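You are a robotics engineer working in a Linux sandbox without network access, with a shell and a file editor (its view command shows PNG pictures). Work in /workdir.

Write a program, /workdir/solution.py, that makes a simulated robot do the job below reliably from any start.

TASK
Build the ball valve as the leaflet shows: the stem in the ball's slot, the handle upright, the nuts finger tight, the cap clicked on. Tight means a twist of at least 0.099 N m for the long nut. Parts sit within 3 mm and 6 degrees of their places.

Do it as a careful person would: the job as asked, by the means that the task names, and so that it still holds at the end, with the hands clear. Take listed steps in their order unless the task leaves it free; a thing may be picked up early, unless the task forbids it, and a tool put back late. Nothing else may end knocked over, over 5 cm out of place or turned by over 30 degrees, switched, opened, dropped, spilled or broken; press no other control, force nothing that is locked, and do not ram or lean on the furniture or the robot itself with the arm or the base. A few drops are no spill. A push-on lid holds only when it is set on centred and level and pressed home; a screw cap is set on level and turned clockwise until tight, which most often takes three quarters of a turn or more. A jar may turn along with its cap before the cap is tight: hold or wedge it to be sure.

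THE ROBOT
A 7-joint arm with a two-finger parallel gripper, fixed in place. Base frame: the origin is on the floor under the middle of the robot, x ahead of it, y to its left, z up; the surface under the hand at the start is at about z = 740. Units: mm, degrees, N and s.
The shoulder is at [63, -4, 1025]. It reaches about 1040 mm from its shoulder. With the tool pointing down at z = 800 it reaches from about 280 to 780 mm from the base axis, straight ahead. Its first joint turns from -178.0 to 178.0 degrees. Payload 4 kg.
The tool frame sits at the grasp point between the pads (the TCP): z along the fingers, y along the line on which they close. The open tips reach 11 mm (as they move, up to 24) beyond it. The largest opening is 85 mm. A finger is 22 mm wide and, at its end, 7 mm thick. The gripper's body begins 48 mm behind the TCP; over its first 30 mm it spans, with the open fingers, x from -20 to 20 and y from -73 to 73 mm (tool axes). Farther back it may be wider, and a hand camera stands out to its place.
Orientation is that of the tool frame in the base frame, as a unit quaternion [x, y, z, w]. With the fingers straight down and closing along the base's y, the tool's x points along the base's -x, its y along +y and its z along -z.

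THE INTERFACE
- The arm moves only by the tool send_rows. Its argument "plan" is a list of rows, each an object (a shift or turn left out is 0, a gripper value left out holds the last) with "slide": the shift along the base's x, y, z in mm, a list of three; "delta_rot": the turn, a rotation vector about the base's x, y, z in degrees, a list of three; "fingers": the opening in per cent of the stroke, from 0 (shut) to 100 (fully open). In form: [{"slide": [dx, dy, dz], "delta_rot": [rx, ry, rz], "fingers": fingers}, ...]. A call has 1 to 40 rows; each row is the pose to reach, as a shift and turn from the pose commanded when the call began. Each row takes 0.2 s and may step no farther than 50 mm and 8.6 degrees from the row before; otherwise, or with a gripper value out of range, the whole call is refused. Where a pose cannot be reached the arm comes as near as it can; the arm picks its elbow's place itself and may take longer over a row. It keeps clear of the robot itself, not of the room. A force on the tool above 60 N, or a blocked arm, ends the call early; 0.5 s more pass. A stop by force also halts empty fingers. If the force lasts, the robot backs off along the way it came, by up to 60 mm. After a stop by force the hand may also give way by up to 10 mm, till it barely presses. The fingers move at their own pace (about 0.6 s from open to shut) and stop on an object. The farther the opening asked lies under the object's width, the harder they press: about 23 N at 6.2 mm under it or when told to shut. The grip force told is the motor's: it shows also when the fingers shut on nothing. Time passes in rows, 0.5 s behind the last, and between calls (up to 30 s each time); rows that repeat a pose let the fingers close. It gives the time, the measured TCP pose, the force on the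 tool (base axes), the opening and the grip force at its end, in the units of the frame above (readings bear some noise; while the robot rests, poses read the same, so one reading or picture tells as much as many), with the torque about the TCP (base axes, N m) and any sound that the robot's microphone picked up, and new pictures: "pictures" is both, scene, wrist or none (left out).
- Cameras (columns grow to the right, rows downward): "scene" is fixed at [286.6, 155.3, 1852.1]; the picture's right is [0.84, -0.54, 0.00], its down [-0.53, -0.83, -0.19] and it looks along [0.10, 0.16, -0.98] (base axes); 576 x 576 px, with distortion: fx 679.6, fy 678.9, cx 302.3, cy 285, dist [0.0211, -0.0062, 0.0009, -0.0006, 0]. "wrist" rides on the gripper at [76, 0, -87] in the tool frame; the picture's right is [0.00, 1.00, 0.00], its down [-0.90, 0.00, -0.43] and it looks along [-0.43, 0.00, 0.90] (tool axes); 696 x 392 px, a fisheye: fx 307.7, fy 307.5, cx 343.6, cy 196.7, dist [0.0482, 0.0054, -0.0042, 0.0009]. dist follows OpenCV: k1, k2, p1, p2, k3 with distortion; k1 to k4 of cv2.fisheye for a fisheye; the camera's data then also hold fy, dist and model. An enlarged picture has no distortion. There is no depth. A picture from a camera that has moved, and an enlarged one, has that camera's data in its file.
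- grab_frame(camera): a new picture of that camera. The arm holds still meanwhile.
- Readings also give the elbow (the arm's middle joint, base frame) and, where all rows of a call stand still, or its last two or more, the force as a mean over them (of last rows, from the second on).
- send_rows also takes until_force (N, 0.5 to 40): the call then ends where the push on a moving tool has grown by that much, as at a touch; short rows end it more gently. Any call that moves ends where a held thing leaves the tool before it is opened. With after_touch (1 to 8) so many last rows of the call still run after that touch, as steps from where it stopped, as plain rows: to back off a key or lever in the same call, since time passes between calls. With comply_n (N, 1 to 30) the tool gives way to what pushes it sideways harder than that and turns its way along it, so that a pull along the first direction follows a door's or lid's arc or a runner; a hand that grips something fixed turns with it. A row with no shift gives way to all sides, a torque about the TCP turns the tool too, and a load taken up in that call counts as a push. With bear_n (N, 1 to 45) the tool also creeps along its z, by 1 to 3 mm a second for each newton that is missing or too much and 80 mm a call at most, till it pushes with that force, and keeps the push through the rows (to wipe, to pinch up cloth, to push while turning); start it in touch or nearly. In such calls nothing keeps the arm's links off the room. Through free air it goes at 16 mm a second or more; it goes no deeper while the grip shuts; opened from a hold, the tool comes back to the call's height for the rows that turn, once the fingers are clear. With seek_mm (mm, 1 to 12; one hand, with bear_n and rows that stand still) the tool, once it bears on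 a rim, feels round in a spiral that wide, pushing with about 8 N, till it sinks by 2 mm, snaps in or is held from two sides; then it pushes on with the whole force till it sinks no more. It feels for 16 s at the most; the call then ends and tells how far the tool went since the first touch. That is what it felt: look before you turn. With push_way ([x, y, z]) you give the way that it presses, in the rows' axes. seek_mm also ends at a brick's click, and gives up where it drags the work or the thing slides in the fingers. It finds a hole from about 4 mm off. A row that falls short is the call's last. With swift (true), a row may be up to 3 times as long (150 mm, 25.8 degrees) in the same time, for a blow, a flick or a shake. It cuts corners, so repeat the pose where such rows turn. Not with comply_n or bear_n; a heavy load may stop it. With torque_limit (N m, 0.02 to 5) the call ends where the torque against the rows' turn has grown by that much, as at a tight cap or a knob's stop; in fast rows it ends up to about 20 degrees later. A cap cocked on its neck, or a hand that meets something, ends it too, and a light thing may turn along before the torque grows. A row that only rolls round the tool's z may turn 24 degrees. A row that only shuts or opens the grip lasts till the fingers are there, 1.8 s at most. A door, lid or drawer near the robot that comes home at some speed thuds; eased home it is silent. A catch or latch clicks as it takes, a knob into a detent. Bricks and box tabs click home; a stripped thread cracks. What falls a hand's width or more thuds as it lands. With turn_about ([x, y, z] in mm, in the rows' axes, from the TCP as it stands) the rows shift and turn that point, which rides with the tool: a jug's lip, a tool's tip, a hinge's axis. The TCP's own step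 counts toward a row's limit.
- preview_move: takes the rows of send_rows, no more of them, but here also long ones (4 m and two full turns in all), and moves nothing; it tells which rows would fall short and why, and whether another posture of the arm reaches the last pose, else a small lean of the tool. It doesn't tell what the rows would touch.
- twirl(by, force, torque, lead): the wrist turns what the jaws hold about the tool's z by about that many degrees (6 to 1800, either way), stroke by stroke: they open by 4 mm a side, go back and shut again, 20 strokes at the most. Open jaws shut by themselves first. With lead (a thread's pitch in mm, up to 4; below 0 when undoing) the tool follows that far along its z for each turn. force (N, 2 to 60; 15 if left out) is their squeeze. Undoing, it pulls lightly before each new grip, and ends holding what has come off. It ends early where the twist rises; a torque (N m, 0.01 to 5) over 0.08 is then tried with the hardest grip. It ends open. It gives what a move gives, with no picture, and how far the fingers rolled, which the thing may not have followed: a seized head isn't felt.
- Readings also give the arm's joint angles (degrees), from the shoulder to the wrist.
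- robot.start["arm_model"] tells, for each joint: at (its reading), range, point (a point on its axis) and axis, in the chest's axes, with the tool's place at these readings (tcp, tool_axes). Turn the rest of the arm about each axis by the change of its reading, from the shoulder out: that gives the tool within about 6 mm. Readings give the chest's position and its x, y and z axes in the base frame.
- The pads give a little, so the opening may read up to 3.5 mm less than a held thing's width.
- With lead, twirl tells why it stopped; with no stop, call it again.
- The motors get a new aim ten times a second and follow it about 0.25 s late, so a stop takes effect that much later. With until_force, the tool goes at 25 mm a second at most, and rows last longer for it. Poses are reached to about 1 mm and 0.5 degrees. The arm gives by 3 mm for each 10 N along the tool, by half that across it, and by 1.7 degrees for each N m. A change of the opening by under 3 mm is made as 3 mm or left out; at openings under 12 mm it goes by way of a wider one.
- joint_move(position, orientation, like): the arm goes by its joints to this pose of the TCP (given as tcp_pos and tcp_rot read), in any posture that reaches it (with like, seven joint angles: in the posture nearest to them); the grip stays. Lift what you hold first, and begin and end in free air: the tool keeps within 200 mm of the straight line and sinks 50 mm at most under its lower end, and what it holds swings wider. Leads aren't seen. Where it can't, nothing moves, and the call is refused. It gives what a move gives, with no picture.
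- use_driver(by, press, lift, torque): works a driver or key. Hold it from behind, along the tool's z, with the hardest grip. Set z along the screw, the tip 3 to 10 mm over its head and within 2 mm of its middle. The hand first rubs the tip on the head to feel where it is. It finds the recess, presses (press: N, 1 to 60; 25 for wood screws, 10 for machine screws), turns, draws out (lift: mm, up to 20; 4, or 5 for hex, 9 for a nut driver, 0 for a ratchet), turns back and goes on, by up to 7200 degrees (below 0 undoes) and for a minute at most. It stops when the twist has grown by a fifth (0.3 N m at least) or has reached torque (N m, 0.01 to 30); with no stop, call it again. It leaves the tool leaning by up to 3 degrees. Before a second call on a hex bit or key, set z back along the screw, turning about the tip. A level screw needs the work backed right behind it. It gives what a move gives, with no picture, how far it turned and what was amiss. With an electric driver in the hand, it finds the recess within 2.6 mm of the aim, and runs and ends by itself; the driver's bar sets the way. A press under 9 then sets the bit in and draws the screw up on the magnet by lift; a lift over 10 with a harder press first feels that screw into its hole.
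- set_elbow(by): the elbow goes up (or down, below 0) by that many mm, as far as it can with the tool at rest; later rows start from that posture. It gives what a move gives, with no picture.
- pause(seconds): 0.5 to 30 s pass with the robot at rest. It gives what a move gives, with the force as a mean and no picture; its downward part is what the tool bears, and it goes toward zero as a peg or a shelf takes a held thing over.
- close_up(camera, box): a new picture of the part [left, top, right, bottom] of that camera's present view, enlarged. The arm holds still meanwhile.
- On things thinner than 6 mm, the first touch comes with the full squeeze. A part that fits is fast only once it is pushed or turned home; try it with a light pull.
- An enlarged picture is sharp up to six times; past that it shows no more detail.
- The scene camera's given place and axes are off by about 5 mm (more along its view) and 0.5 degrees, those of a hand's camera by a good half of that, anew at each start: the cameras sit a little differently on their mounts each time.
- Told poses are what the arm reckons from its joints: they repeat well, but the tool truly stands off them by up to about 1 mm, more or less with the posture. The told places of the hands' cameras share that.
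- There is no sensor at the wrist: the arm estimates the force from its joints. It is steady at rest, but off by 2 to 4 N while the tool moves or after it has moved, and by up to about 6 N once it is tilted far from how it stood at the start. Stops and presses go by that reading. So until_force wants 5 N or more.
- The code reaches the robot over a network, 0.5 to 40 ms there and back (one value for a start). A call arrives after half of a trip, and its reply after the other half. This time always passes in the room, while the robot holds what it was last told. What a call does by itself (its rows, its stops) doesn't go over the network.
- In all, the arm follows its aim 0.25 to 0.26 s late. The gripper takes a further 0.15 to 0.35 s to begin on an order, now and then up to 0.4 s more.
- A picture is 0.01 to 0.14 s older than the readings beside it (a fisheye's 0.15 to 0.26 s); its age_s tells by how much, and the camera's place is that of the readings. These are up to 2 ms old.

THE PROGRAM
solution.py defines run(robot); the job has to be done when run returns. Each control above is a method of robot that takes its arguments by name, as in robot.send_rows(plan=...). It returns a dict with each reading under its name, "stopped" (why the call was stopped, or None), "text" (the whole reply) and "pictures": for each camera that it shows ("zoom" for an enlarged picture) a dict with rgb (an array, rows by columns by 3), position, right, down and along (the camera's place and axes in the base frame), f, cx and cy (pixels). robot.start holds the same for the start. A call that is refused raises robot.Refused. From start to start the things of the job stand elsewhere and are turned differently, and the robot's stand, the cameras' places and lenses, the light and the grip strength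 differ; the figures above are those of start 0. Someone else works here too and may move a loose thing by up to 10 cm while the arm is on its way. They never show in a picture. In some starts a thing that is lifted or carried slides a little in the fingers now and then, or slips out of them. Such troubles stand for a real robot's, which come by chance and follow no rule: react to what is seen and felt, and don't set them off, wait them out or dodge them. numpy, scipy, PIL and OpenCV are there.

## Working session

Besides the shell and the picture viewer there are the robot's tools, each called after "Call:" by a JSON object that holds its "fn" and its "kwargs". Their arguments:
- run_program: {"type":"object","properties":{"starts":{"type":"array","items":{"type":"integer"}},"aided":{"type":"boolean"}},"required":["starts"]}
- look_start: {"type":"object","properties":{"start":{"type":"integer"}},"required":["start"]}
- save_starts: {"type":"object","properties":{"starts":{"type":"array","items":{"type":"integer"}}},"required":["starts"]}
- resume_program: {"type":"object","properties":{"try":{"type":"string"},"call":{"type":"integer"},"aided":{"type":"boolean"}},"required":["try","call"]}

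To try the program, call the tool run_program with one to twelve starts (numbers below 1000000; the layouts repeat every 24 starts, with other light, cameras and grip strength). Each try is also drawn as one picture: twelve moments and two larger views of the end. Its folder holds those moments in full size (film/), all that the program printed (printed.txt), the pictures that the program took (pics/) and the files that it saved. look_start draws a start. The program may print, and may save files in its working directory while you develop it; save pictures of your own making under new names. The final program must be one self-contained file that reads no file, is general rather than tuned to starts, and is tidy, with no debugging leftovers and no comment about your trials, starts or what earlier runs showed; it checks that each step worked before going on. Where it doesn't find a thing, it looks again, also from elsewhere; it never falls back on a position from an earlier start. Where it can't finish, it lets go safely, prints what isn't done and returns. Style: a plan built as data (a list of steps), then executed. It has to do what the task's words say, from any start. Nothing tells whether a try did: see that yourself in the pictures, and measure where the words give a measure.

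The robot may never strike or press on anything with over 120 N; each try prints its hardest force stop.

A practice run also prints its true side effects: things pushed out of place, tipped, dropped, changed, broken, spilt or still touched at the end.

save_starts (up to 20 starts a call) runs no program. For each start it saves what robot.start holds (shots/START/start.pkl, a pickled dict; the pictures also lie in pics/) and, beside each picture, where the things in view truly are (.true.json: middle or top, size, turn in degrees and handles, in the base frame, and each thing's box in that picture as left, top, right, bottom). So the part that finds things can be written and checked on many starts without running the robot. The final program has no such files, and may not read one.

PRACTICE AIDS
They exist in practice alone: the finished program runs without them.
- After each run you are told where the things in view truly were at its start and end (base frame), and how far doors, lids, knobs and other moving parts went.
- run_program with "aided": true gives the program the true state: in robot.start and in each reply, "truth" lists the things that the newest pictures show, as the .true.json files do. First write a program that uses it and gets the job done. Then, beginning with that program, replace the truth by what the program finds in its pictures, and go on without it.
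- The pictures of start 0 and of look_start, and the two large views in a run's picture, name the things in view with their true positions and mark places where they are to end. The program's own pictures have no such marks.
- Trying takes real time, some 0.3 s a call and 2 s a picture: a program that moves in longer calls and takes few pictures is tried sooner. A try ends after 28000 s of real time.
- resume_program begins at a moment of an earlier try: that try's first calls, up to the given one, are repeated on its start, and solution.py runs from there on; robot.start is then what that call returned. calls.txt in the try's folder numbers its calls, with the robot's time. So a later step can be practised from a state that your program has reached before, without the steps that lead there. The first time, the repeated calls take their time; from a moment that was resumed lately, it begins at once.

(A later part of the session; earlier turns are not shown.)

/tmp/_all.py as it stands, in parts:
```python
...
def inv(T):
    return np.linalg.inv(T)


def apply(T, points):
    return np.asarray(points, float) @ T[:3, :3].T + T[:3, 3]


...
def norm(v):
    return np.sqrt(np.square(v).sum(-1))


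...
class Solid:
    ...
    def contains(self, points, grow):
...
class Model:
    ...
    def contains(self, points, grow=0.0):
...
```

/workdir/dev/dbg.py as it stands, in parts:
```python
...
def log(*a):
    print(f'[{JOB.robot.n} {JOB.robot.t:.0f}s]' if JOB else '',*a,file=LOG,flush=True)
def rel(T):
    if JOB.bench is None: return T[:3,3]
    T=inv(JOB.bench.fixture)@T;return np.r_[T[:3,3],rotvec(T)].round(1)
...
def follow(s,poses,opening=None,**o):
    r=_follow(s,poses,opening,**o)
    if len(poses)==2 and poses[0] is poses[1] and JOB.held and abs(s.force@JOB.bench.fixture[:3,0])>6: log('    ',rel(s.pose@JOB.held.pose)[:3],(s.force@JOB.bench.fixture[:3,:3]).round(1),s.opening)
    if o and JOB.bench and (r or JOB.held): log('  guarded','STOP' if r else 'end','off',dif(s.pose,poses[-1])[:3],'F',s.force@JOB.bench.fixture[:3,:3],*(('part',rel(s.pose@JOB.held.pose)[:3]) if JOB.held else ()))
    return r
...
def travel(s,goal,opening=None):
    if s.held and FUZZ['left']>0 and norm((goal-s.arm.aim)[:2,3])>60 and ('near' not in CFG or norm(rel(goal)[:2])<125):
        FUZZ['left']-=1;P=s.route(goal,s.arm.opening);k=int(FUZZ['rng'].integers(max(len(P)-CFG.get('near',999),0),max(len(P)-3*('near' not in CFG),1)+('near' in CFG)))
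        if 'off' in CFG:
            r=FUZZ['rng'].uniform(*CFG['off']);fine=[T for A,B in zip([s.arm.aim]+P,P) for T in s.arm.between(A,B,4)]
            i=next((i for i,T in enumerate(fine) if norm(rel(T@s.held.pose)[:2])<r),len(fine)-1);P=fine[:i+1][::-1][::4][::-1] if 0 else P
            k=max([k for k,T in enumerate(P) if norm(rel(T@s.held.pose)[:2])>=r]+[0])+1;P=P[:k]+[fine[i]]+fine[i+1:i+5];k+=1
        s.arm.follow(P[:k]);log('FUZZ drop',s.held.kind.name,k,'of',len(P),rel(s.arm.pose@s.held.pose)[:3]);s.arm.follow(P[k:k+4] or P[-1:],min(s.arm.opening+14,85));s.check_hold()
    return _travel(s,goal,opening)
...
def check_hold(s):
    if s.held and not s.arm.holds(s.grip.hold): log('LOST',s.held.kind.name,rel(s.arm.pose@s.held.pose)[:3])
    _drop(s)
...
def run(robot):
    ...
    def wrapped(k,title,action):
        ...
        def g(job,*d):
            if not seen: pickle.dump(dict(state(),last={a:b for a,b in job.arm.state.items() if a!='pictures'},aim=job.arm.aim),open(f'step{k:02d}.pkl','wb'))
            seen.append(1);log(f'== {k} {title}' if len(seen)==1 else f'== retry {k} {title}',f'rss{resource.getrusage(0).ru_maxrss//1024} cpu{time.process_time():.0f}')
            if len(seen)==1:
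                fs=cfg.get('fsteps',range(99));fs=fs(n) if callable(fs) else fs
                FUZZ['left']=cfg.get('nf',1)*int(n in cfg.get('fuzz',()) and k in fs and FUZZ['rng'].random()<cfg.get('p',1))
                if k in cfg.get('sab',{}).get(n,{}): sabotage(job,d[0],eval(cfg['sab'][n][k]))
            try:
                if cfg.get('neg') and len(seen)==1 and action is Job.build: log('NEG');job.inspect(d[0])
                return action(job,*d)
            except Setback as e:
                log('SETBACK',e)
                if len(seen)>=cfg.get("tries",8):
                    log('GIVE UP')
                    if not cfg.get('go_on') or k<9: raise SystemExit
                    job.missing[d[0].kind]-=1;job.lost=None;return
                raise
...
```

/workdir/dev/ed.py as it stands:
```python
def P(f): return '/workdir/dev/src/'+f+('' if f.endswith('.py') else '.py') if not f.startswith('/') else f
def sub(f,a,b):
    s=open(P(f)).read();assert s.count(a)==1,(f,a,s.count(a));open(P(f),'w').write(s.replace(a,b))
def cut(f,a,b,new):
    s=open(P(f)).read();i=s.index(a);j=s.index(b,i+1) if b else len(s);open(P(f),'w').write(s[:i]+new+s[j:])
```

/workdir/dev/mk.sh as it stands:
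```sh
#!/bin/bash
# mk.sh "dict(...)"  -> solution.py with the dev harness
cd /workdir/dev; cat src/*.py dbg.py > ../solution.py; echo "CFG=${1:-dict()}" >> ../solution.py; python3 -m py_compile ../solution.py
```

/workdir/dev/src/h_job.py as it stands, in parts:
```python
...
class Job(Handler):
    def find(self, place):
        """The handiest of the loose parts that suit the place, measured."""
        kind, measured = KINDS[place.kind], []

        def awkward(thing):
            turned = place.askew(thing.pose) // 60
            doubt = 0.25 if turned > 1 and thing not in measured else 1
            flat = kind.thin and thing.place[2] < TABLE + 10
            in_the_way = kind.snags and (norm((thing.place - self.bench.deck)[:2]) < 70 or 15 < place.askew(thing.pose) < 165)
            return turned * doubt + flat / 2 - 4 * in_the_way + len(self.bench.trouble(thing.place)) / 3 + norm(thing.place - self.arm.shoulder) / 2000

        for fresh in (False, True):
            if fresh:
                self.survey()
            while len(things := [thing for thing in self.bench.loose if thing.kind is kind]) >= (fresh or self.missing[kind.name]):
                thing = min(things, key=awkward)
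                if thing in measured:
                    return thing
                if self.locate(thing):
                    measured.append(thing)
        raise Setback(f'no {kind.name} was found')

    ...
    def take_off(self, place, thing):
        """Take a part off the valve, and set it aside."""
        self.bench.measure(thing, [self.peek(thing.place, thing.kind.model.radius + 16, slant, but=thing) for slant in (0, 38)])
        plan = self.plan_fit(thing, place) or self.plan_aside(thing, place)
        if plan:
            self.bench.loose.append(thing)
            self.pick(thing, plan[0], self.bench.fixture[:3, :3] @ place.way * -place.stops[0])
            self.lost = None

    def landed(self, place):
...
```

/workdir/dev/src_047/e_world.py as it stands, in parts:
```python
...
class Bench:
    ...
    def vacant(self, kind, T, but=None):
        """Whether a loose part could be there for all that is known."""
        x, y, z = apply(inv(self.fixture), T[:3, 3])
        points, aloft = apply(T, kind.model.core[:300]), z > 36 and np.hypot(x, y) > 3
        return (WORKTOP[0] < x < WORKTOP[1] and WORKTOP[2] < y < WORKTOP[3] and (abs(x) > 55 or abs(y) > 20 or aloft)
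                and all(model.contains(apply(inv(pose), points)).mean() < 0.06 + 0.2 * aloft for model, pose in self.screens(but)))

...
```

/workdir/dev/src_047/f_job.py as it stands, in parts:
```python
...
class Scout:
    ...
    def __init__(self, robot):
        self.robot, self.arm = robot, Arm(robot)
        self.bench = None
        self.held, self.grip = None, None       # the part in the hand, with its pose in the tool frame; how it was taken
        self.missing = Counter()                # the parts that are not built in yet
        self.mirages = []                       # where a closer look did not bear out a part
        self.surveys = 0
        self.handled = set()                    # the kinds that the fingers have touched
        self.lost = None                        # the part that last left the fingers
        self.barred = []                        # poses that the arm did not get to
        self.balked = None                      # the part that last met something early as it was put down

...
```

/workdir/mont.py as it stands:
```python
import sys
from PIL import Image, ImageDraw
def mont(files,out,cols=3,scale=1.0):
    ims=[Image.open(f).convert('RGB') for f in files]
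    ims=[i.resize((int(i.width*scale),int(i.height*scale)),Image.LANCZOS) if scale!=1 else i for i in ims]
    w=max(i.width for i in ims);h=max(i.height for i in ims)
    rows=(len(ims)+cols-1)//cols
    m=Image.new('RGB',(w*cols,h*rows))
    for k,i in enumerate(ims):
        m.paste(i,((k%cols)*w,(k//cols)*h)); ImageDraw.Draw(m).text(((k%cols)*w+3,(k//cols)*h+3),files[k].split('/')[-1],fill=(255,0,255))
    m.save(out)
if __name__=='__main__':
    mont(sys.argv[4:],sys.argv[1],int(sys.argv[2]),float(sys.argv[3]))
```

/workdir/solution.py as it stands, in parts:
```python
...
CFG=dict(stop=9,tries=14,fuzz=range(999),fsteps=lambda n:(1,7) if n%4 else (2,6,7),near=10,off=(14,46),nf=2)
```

View /tmp/a.png

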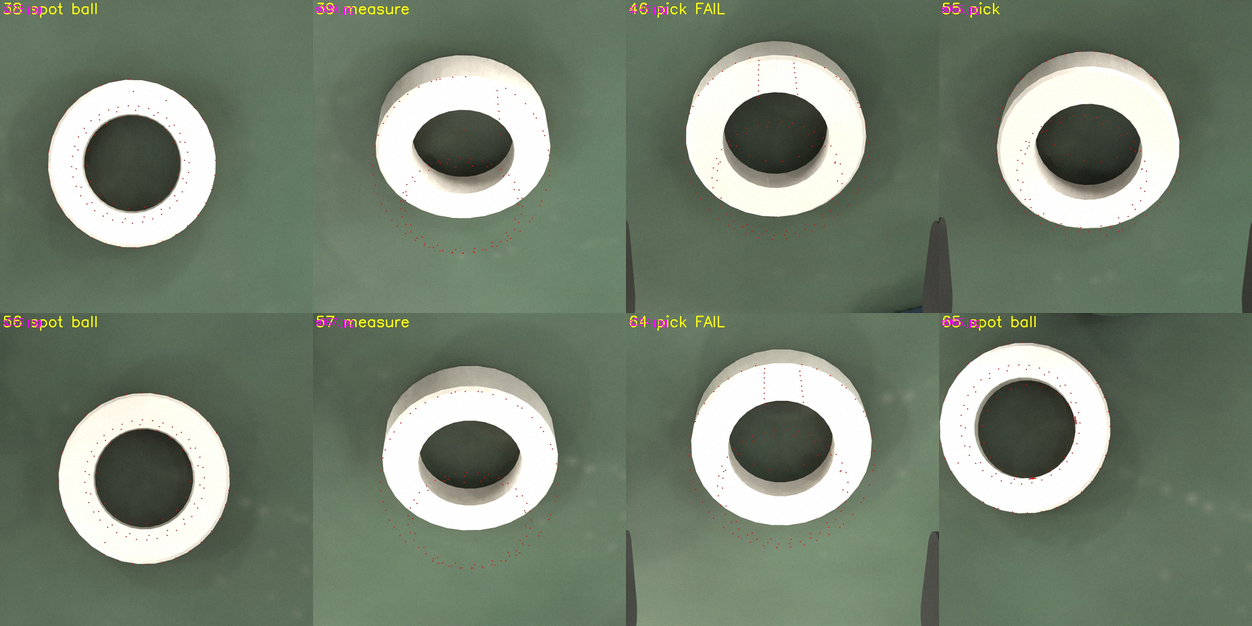

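```bash
cd /workdir; cat dev/src/c_view.py
```

```text
# ---------------------------------------------------------------- pictures


# Each paint's tint (red against green, blue against green, lightness; all as logarithms) and its scatter.
PAINTS = {
    'table': ((-0.20, -0.17, 4.75), (0.04, 0.035, 0.40)),
    'tray': ((0.00, 0.03, 4.52), (0.03, 0.03, 0.15)),
    'steel': ((-0.01, -0.05, 5.00), (0.08, 0.06, 0.50)),
    'black': ((0.02, 0.01, 3.80), (0.04, 0.04, 0.30)),
    'teal': ((-0.46, -0.14, 4.85), (0.10, 0.06, 0.40)),
    'brass': ((0.20, -0.70, 4.70), (0.12, 0.22, 0.50)),
    'red': ((0.95, -0.08, 4.60), (0.28, 0.12, 0.50)),
    'blue': ((-0.23, 0.25, 4.55), (0.10, 0.11, 0.40)),
}


def tint(rgb):
    c = np.log(rgb + 4)
    return np.stack([c[..., 0] - c[..., 1], c[..., 2] - c[..., 1], c.mean(-1)], -1)


class View:
    """A picture with its camera; `mount` corrects the camera's told pose, and `hand` is the gripper's shape and pose."""

    def __init__(self, picture, mount=np.eye(4), hand=()):
        self.data, self.hand = picture, list(hand)
        self.rgb = picture['rgb'].astype(np.float32)
        told = np.eye(4)
        told[:3] = np.stack([picture[k] for k in ('right', 'down', 'along', 'position')], 1)
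        told[:3, :3] = Rotation.from_matrix(told[:3, :3]).as_matrix()
        self.told = told
        self.pose = told @ mount

    @property
    def eye(self):
        return self.pose[:3, 3]

    def project(self, points, pose=None):
        p, d = apply(inv(self.pose if pose is None else pose), points), self.data
        x, y, z = p[..., 0], p[..., 1], p[..., 2]
        if d.get('model') == 'fisheye':
            r = np.hypot(x, y) + 1e-9
            t = np.arctan2(r, z)
            scale = t * np.polyval([*d['dist'][::-1], 1], t * t) / r
            u, v = x * scale, y * scale
        else:
            u, v = x / np.maximum(z, 1), y / np.maximum(z, 1)
            if 'dist' in d:
                k1, k2, p1, p2, k3 = d['dist']
                r2 = np.minimum(u * u + v * v, 1)
                scale = 1 + r2 * (k1 + r2 * (k2 + r2 * k3))
                u, v = (u * scale + 2 * p1 * u * v + p2 * (r2 + 2 * u * u),
                        v * scale + 2 * p2 * u * v + p1 * (r2 + 2 * v * v))
        return np.stack([d['cx'] + d['f'] * u, d['cy'] + d.get('fy', d['f']) * v], -1)

    def shows(self, uv, margin=3):
        h, w = self.rgb.shape[:2]
        return (uv[..., 0] > margin) & (uv[..., 0] < w - 1 - margin) & (uv[..., 1] > margin) & (uv[..., 1] < h - 1 - margin)

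    def scale(self, point):
        """Pixels per mm at this point."""
        return self.data['f'] / max(apply(inv(self.pose), point)[2], 1)

    @cached_property
    def tone(self):
        """The picture, smoothed, with its dark tones spread."""
        return cv2.GaussianBlur(np.sqrt(self.rgb + 10) * 20, (0, 0), 1.0)

    @cached_property
    def cast(self):
        """How the picture's colours are off, going by the table and the trays in it."""
        t = tint(cv2.resize(self.rgb, (100, 100), interpolation=cv2.INTER_AREA)).reshape(-1, 3)
        off = np.concatenate([t - PAINTS['table'][0], (t - PAINTS['tray'][0])[::3]])
        cast = np.zeros(3)
        for width in (0.1, 0.08, 0.06, 0.05, 0.04, 0.03):
            weight = np.exp(-0.5 * (((off - cast) / [width, width, 4 * width]) ** 2).sum(1))
            cast = weight @ off / (weight.sum() + 1)
        return cast

    def paint(self, name, rgb):
        """How likely these colours of the picture are this paint and no other."""
        t = tint(rgb) - self.cast
        odds = {k: np.exp(-0.5 * (((t - mean) / scatter) ** 2).sum(-1)) / np.prod(scatter) for k, (mean, scatter) in PAINTS.items()}
        return (odds[name] / (sum(odds.values()) + 1)).astype(np.float32)

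    def coat(self, kind, T, screens=()):
        """What share of the thing is in sight, and how far that share has the thing's paint."""
        points = apply(T, kind.model.core[:300])
        uv = self.project(points)
        uv = uv[self.shows(uv) & ~screened(points, self.eye, [*screens, *self.hand])]
        return len(uv) / len(points), self.paint(kind.paint, sample(self.rgb, uv)).mean() if len(uv) else 0.0

    def plan(self, middle, half, scale):
        """The picture as from straight above: `half` mm round `middle` and at its height, `scale` pixels to a mm."""
        n = int(half * scale)
        steps = np.arange(-n, n + 1) / scale
        uv = self.project(middle + np.dstack([*np.meshgrid(steps, -steps), np.zeros((len(steps),) * 2)]))
        smooth = cv2.GaussianBlur(self.rgb, (0, 0), max(0.4 * self.scale(middle) / scale, 0.3))
        x, y, z = (self.eye - middle) * scale
        plan = View({'rgb': sample(smooth, uv), 'position': self.eye, 'right': (1, 0, 0), 'down': (0, -1, 0), 'along': (0, 0, -1),
                     'f': z, 'cx': n + x, 'cy': n - y})
        return plan, self.shows(uv)

    def trace(self, model, T, screens=()):
        """The model's visible edge points, their places and normals in the picture, and their weights."""
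        k, weight = model.visible(T, self.eye, screens)
        points = model.points[k]
        uv = self.project(apply(T, points))
        along = self.project(apply(T, points + 0.1 * model.tangents[k])) - uv
        weight = weight * np.minimum(norm(along) / (0.1 * self.scale(T[:3, 3])), 1)
        seen = self.shows(uv)
        return points[seen], uv[seen], unit(along[seen])[:, ::-1] * [1, -1], weight[seen]

    def nearest_edge(self, uv, normal, reach):
        """How far along each normal the best edge lies (pixels), and how distinct it is (0 to 1)."""
        n = int(np.ceil(reach)) + 2
        steps = np.arange(-n, n + 1.0)
        line = uv[:, None] + normal[:, None] * steps[:, None]
        side = normal[:, None, ::-1] * [1.5, -1.5]
        left, middle, right = (sample(self.tone, line + k * side) for k in (-1, 0, 1))
        across = norm(np.gradient(left + middle + right, axis=1)) / 3
        power = np.maximum(across - norm(left - right) / 3, 0)
        peak = np.zeros_like(power, bool)
        peak[:, 1:-1] = (across[:, 1:-1] >= across[:, :-2]) & (across[:, 1:-1] > across[:, 2:])
        merit = peak * power / (power + 8) * np.exp(-(steps / reach) ** 2)
        best = np.clip(merit.argmax(1), 1, 2 * n - 1)
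        rows = np.arange(len(uv))
        a, b, c = (across[rows, best + k] for k in (-1, 0, 1))
        fine = np.clip(0.5 * (a - c) / np.minimum(a - 2 * b + c, -1e-6), -0.5, 0.5)
        found = power[rows, best] * peak[rows, best]
        return steps[best] + fine, found ** 2 / (found ** 2 + 9)


def sample(image, uv):
    flat = uv.reshape(-1, uv.shape[-2], 2).astype(np.float32)
    out = cv2.remap(image, flat, None, cv2.INTER_LINEAR, borderMode=cv2.BORDER_REPLICATE)
    return out.reshape(uv.shape[:-1] + image.shape[2:])


def grain(rgb):
    """The edges' doubled direction at each pixel, longer where they are more distinct."""
    gx, gy = (cv2.Sobel(np.sqrt(rgb + 10) * 20, cv2.CV_32F, a, 1 - a, scale=0.125) for a in (1, 0))
    xx, yy, xy = (gx * gx).sum(2), (gy * gy).sum(2), (gx * gy).sum(2)
    return cv2.GaussianBlur(np.dstack([xx - yy, 2 * xy]) / (xx + yy + 60)[..., None], (0, 0), 0.8)


def stencil(plan, model, T, size):
    """What the model looks like in a plan view: its edges' doubled direction, and its silhouette against its surround."""
    _, uv, normal, weight = plan.trace(model, T)
    corner = len(plan.rgb) // 2 - size
    out = np.zeros((2 * size + 1, 2 * size + 1, 3), np.float32)
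    u, v = np.clip(np.round(uv).astype(int) - corner, 0, 2 * size).T
    nx, ny = normal.T
    np.add.at(out, (v, u), np.stack([nx * nx - ny * ny, 2 * nx * ny, 0 * nx], 1) * weight[:, None] / (weight.sum() + 1e-6))
    u, v = np.clip(np.round(plan.project(apply(T, model.core))).astype(int) - corner, 0, 2 * size).T
    inside = np.zeros(out.shape[:2], np.uint8)
    inside[v, u] = 1
    inside = cv2.morphologyEx(inside, cv2.MORPH_CLOSE, np.ones((3, 3)))
    around = cv2.dilate(inside, np.ones((7, 7))) - cv2.dilate(inside, np.ones((3, 3)))
    out[..., 2] = 0.5 * (inside / inside.sum() - around / around.sum())
    return out


def search(kind, view, middle, half, rests):
    """The likeliest poses of a thing that rests within `half` mm of `middle`, a point on the ground."""
    scale = min(24 / kind.model.radius, 1.6)
    found = []
    for rest in rests:
        centre = middle + rest[:3, 3]
        level = apply(placed(rest, centre), kind.model.points[kind.model.visible(placed(rest, centre), view.eye)[0]])[:, 2].mean()
        stretch = (view.eye[2] - level) / (view.eye[2] - centre[2])
        size = int(kind.model.radius * scale * norm(view.eye - centre) / (view.eye[2] - centre[2])) + 5
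        origin = view.eye + (centre - view.eye) * stretch
        plan, shown = view.plan(origin, half + size / scale, scale)
        field = np.dstack([grain(plan.rgb), view.paint(kind.paint, plan.rgb)]) * shown[..., None]
        poses = [placed(turn(z=yaw) @ rest, centre) for yaw in kind.yaws(rest)]
        scores = np.stack([cv2.matchTemplate(field, stencil(plan, kind.model, T, size), cv2.TM_CCORR) for T in poses])
        best = scores.max(0)
        for v, u in np.argwhere((best >= cv2.dilate(best, np.ones((9, 9)))) & (best > 0.25)):
            away = (np.array([u, v]) - len(best) // 2) * [1, -1] / scale / stretch
            found.append((best[v, u], shift(*away) @ poses[scores[:, v, u].argmax()]))
    return sorted(found, key=lambda f: -f[0])[:40]


def fit(model, T, views, spread, reaches=(1.6, 0.9, 0.5), screens=(), axes=np.eye(4)):
    """Pull the model's edges onto the pictures' edges. `spread` is how unsure the pose is in its three
    shifts and three turns, along `axes`. Returns the pose and the share of edges that agree with it."""
    start, x = T, np.zeros(6)
    spread = np.maximum(np.array(spread, float), 1e-4)

    def moved(x):
        step = axes[:3, :3] @ x[:3], axes[:3, :3] @ x[3:]
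        return placed(turn(*step[1]) @ start, start[:3, 3] + step[0])

    agree = 0.0
    for reach in reaches:
        traces = [(view, view.trace(model, moved(x), [*screens, *view.hand])) for view in views]
        traces = [(view, t) for view, t in traces if len(t[0]) > 8]
        if not traces:
            return T, 0.0
        for _ in range(3):
            T = moved(x)
            nudged = [moved(x + 0.01 * e) for e in np.eye(6)]
            rows, gaps, weights, shares, fine = [], [], [], [], []
            for view, (points, _, normal, weight) in traces:
                scale = view.scale(T[:3, 3])
                uv = view.project(apply(T, points))
                gap, distinct = view.nearest_edge(uv, normal, max(reach * scale, 2))
                rows.append(np.stack([((view.project(apply(N, points)) - uv) * normal).sum(1) for N in nudged], 1) * 100 / scale)
                gaps.append(gap / scale)
                weights.append(weight * distinct)
                shares.append(weight)
                fine.append(np.full(len(gap), max(0.4, 1.2 / scale)))
            J, gap, weight, share, fine = (np.concatenate(c) for c in (rows, gaps, weights, shares, fine))
            step = np.zeros(6)
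            for _ in range(4):
                w = weight / (1 + ((gap - J @ step) / (0.4 * reach)) ** 2) * 600 / share.sum()
                step = np.linalg.solve(J.T @ (J * w[:, None]) + np.diag(spread ** -2), J.T @ (w * gap) - x / spread ** 2)
            x = x + step
            agree = (weight * np.exp(-((gap - J @ step) / fine) ** 2)).sum() / share.sum()
    return moved(x), agree


def merit(kind, T, views, agree, screens):
    """How well a fitted pose bears out: by its edges, by its paint, and by how much of it is in sight."""
    seen, paint = np.array([view.coat(kind, T, screens) for view in views]).T
    return agree * np.sqrt((seen * paint).sum() / (seen.sum() + 1e-6)) * min(1, seen.max() / 0.6)


def slot_in(view, T):
    """The ball's pose, turned to the darkest upright stripe on its near side; and how much darker than both flanks that is."""
    x, z = (a.ravel() for a in np.meshgrid([-1, 0, 1], np.linspace(-6, 9, 12)))
    stripes = [np.stack([u, -np.sqrt(20.7 ** 2 - u ** 2 - z ** 2), z], 1) for u in (3 * x, x - 5.5, x + 5.5)]
    ahead = heading(apply(inv(T), view.eye)) + 90
    poses = [T @ turn(z=ahead + yaw) for yaw in np.arange(-56, 57.0)]
    light = np.log(view.rgb.mean(2) + 4)
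    slot, left, right = (sample(light, view.project(np.stack([apply(U, stripe) for U in poses]))).mean(1) for stripe in stripes)
    best = (np.minimum(left, right) - slot).argmax()
    T, _ = fit(BALL, poses[best], [view], (0.5, 0.5, 0.01, 0.01, 0.01, 4), (0.9, 0.5))
    return T, min(left[best], right[best]) - slot[best]


def calibrate(views, fixture):
    """The hand camera's true mount and the fixture's pose, from pictures of the fixture; and how well they fit."""
    marks = np.array([(x, y, z) for x, y in STUDS for z in (38, 110)] + [(x, y, 10) for x in (-76, 76) for y in (-58, 58)])
    fits = [fit(FIXTURE, fixture, [view], (8, 8, 6, 0.5, 0.5, 3), (9, 6, 3.5, 2, 1, 0.5)) for view in views]
    seen = [view.project(apply(T, marks)) for view, (T, _) in zip(views, fits)]
    spreads = np.array([(2, 2, 3, 0.3, 0.3, 0.3), (20, 20, 10, 0.1, 0.1, 5)] + [(0.3, 0.3, 0.3, 0.04, 0.04, 0.04)] * len(views))

    def poses(x):
        return [shift(*p[:3]) @ turn(*p[3:]) for p in x.reshape(-1, 6)]

    def misfit(x):
        mount, moved, *wobbles = poses(x)
        gaps = [view.project(apply(fixture @ moved, marks), view.told @ mount @ wobble) - uv for view, wobble, uv in zip(views, wobbles, seen)]
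        return np.concatenate([x / spreads.ravel(), np.ravel(gaps) / 0.4])

    mount, moved, *_ = poses(least_squares(misfit, np.zeros(spreads.size)).x)
    return mount, fixture @ moved, min(agree for _, agree in fits)


def find_leaflet(views, fixture):
    """The leaflet's pose, from the patch behind the fixture where no picture shows bare table."""
    tables = [cv2.GaussianBlur(view.paint('table', view.rgb), (0, 0), 4) for view in views]

    def bare(poses, inset):
        edge = [(x, inset, 0) for x in np.linspace(-190, 190, 30)] + [(s * (210 - inset), y, 0) for s in (-1, 1) for y in range(25, 130, 8)]
        points = np.stack([apply(T, edge) for T in poses])
        places = [view.project(points) for view in views]
        return np.max([sample(table, uv) * view.shows(uv) for table, view, uv in zip(tables, views, places)], 0).mean(1)

    best, steps = fixture @ shift(0, 170), np.linspace(-1, 1, 17)
    for span, turned, inset in ((240, 20, 22), (40, 6, 7), (10, 2, 4)):
        poses = [best @ shift(span * a, span * b / 2) @ turn(z=turned * c) for a in steps for b in steps for c in steps[::2]]
        best = poses[(bare(poses, -inset) - 2 * bare(poses, inset)).argmax()]
    return best
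```

```bash
cd /workdir; sed -n '71,92p' runs/048_start24/log.txt | sed -E 's/ +/ /g' | cut -c1-200; grep -h " measure ball" runs/04[03]_start*/log.txt | awk '{print $5}' | sort -n | tr '\n' ' '; python3 mont.py /tmp/a.png 4 0.45 runs/048_start24/s0{23,24,25,26}.jpg
```

```text
[222 400s] measure seat 0.75 [ -51.1 -126.6 5.4 0.1 -0.1 45.5] fits [0.79, 0.79, 0.35, 0.68, 0.75] true-est [-0.12 0.65 -0.02] tilt 0 yaw -112 0cpu s021
[222 400s] plan_fit w41.8 s0 o51.8 pick yaw 55 tilt 0 roll -136 -> [-0. 0. 45.3] yaw 90 tilt 0 roll -94 0cpu
[232 411s] pick g38.4 0.84 moved [0.2 0.2 0. 0. 0. 0. ] op 42.2 carry [ 0.12 0. -0.15] s022
[233 413s] ! send_rows heard: thud / stopped in row 11: the held thing left the tool; the commanded pose is now the measured one J 
[233 413s] FUZZ drop seat 13 of 17 [-24.9 -63.2 127.5]
[235 418s] LOST seat [-250. -75.2 30. ]
[235 418s] == retry 2 lower seat, cup up rss354 cpu188
[238 421s] spot seat [] 1cpu s023
[241 428s] spot seat [0.48] 8cpu s024
[245 445s] spot seat [0.3] 1cpu s025
[248 449s] measure seat 0.02 [-142. -56.2 5.4 30.7 177.3 0.1] fits [0.57, 0.64, 0.22, 0.67, 0.69] true-est [-0.46 0.29 -0.99] tilt 180 yaw -20 0cpu s026
[272 479s] spot body [0.63] 21cpu 
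[272 479s] spot end [0.67] 6cpu 
[272 479s] spot seat [0.81, 0.59] 10cpu 
[272 479s] spot seal [0.93] 1cpu 
[272 479s] spot ball [0.55] 1cpu 
[272 479s] spot stem [0.26] 7cpu 
[272 479s] spot handle [0.31] 4cpu 
[272 479s] spot ring [0.67] 8cpu 
[272 479s] spot washer [0.92, 0.91, 0.87, 0.87] 2cpu 
[272 479s] spot nut [0.76, 0.71, 0.69, 0.27] 11cpu 
[272 479s] spot cap [0.25] 19cpu 
0.08 0.08 0.09 0.11 0.11 0.14 0.18 0.18 0.2 0.29 0.3 0.3 0.31 0.31 0.31 0.31 0.32 0.32 0.32 0.33 0.33 0.33 0.33 0.33 0.33 0.33 0.33 0.34 0.34 0.34 0.34 0.35 0.35 0.35 0.36 0.36 0.36 0.36 0.36 0.37 0.38 0.39 0.4 0.55 
```

View /tmp/a.png

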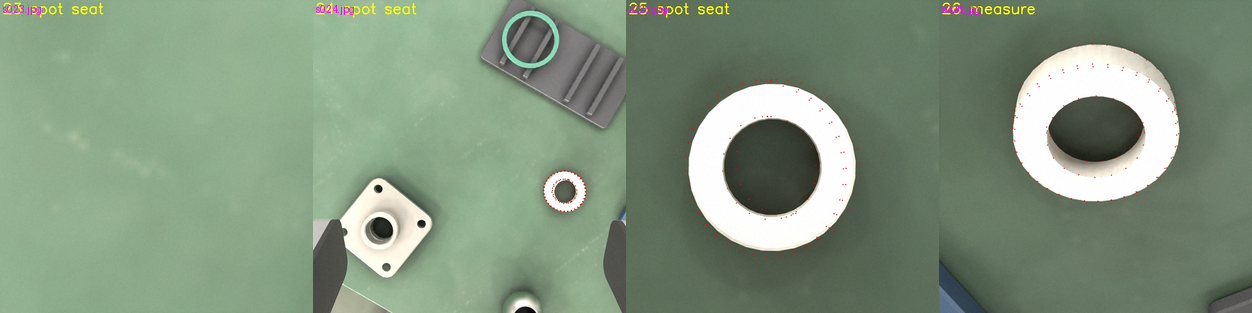

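```bash
cd /workdir/dev; cat > /tmp/e.py <<'EOF'
from ed import *
sub('e_world',"""                and all(model.contains(apply(inv(pose), points)).mean() < 0.06""","""                and not any(thing.kind is kind and norm((thing.pose - T)[:2, 3]) < 6 for thing in self.loose if thing is not but)
                and all(model.contains(apply(inv(pose), points)).mean() < 0.06""")
sub('f_job',"""        self.surveys = 0
        self.handled""","""        self.surveys = 0
        self.searches = 0                       # how often the next part has been sought
        self.handled""")
sub('h_job',"""        for fresh in (False, True):
            if fresh:""","""        self.searches += 1
        for fresh in (False, True) if self.searches % 6 else (True,):
            if fresh:""")
sub('h_job',"""        self.lost = None
        bench.built.append""","""        self.lost, self.searches = None, 0
        bench.built.append""")
sub('/workdir/dev/dbg.py',"if 'off' in CFG:","if 'off' in CFG and norm(rel(goal@s.held.pose)[:2])<100:")
sub('/workdir/dev/dbg.py',"""('near' not in CFG or norm(rel(goal)[:2])<125)""","""('near' not in CFG or norm(rel(goal@s.held.pose)[:2])<100)""")
sub('/workdir/dev/dbg.py',"if norm(rel(T@s.held.pose)[:2])<r)","if norm((T-goal)[:2,3])<r)")
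sub('/workdir/dev/dbg.py',"if norm(rel(T@s.held.pose)[:2])>=r]","if norm((T-goal)[:2,3])>=r]")
sub('/workdir/dev/dbg.py',"s.arm.follow(P[:k]);log('FUZZ drop'","why=s.arm.follow(P[:k]);s.check_hold();log('FUZZ drop'")
EOF
PYTHONPATH=.:$PYTHONPATH python3 /tmp/e.py; cd ..; for f in runs/0{3[0-9],4[0-3]}_start*/log.txt; do grep -q FUZZ $f || grep -H -B3 "LOST" $f | grep -E "LOST|left the tool" | sed -E 's/runs\///; s/\/log.txt//; s/ +/ /g; s/; the commanded.*//; s/send_rows//; s/: the held thing left the tool//' ; done | grep LOST | cut -c1-90 | head -70
```

```text
040_start67:[108 191s] LOST seat [-150.5 52.7 37.6]
041_start78:[64 126s] LOST seal [ 0.5 0.1 124.1]
041_start80:[319 513s] LOST seat [-157.8 -10. 25.1]
041_start83:[268 426s] LOST seal [-250.2 80. 38.6]
043_start103:[876 2248s] LOST ring [ -22.9 -118.6 105.6]
043_start103:[967 2434s] LOST ring [ -89.5 -119.7 25. ]
043_start104:[103 184s] LOST seat [-19.1 106.4 100.1]
043_start104:[314 504s] LOST seal [ 0.7 -0.7 126.2]
043_start105:[407 661s] LOST washer [260.3 65.8 40. ]
043_start105:[530 870s] LOST washer [185.5 43.3 32.4]
043_start105:[593 975s] LOST washer [275.3 68.1 32.3]
043_start98:[56 113s] LOST seal [-98.1 32.9 115.1]
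043_start98:[268 424s] LOST stem [ 0.3 -81.1 101.4]
043_start98:[595 947s] LOST washer [275.6 54.4 31.7]
043_start98:[665 1057s] LOST nut [ 119.1 -117.4 35.6]
043_start99:[125 223s] LOST seal [ 4.7 -14.8 124.1]
043_start99:[408 705s] LOST seat [-136. -53.1 27.7]
```

```bash
cd /workdir/dev; sed -i "s/FUZZ\['left'\]=cfg.get('nf',1)\*/FUZZ['left']=(cfg.get('nf',1) if k in (1,7) else 1)*/" dbg.py; ./mk.sh "dict(stop=9,tries=12,fuzz=range(999),fsteps=lambda n:[(1,3,7),(1,7,8),(1,7,4),(1,5,7,8)][n%4],near=10,off=(14,60),nf=2,seed=5)"
```

```text
(no output)
```

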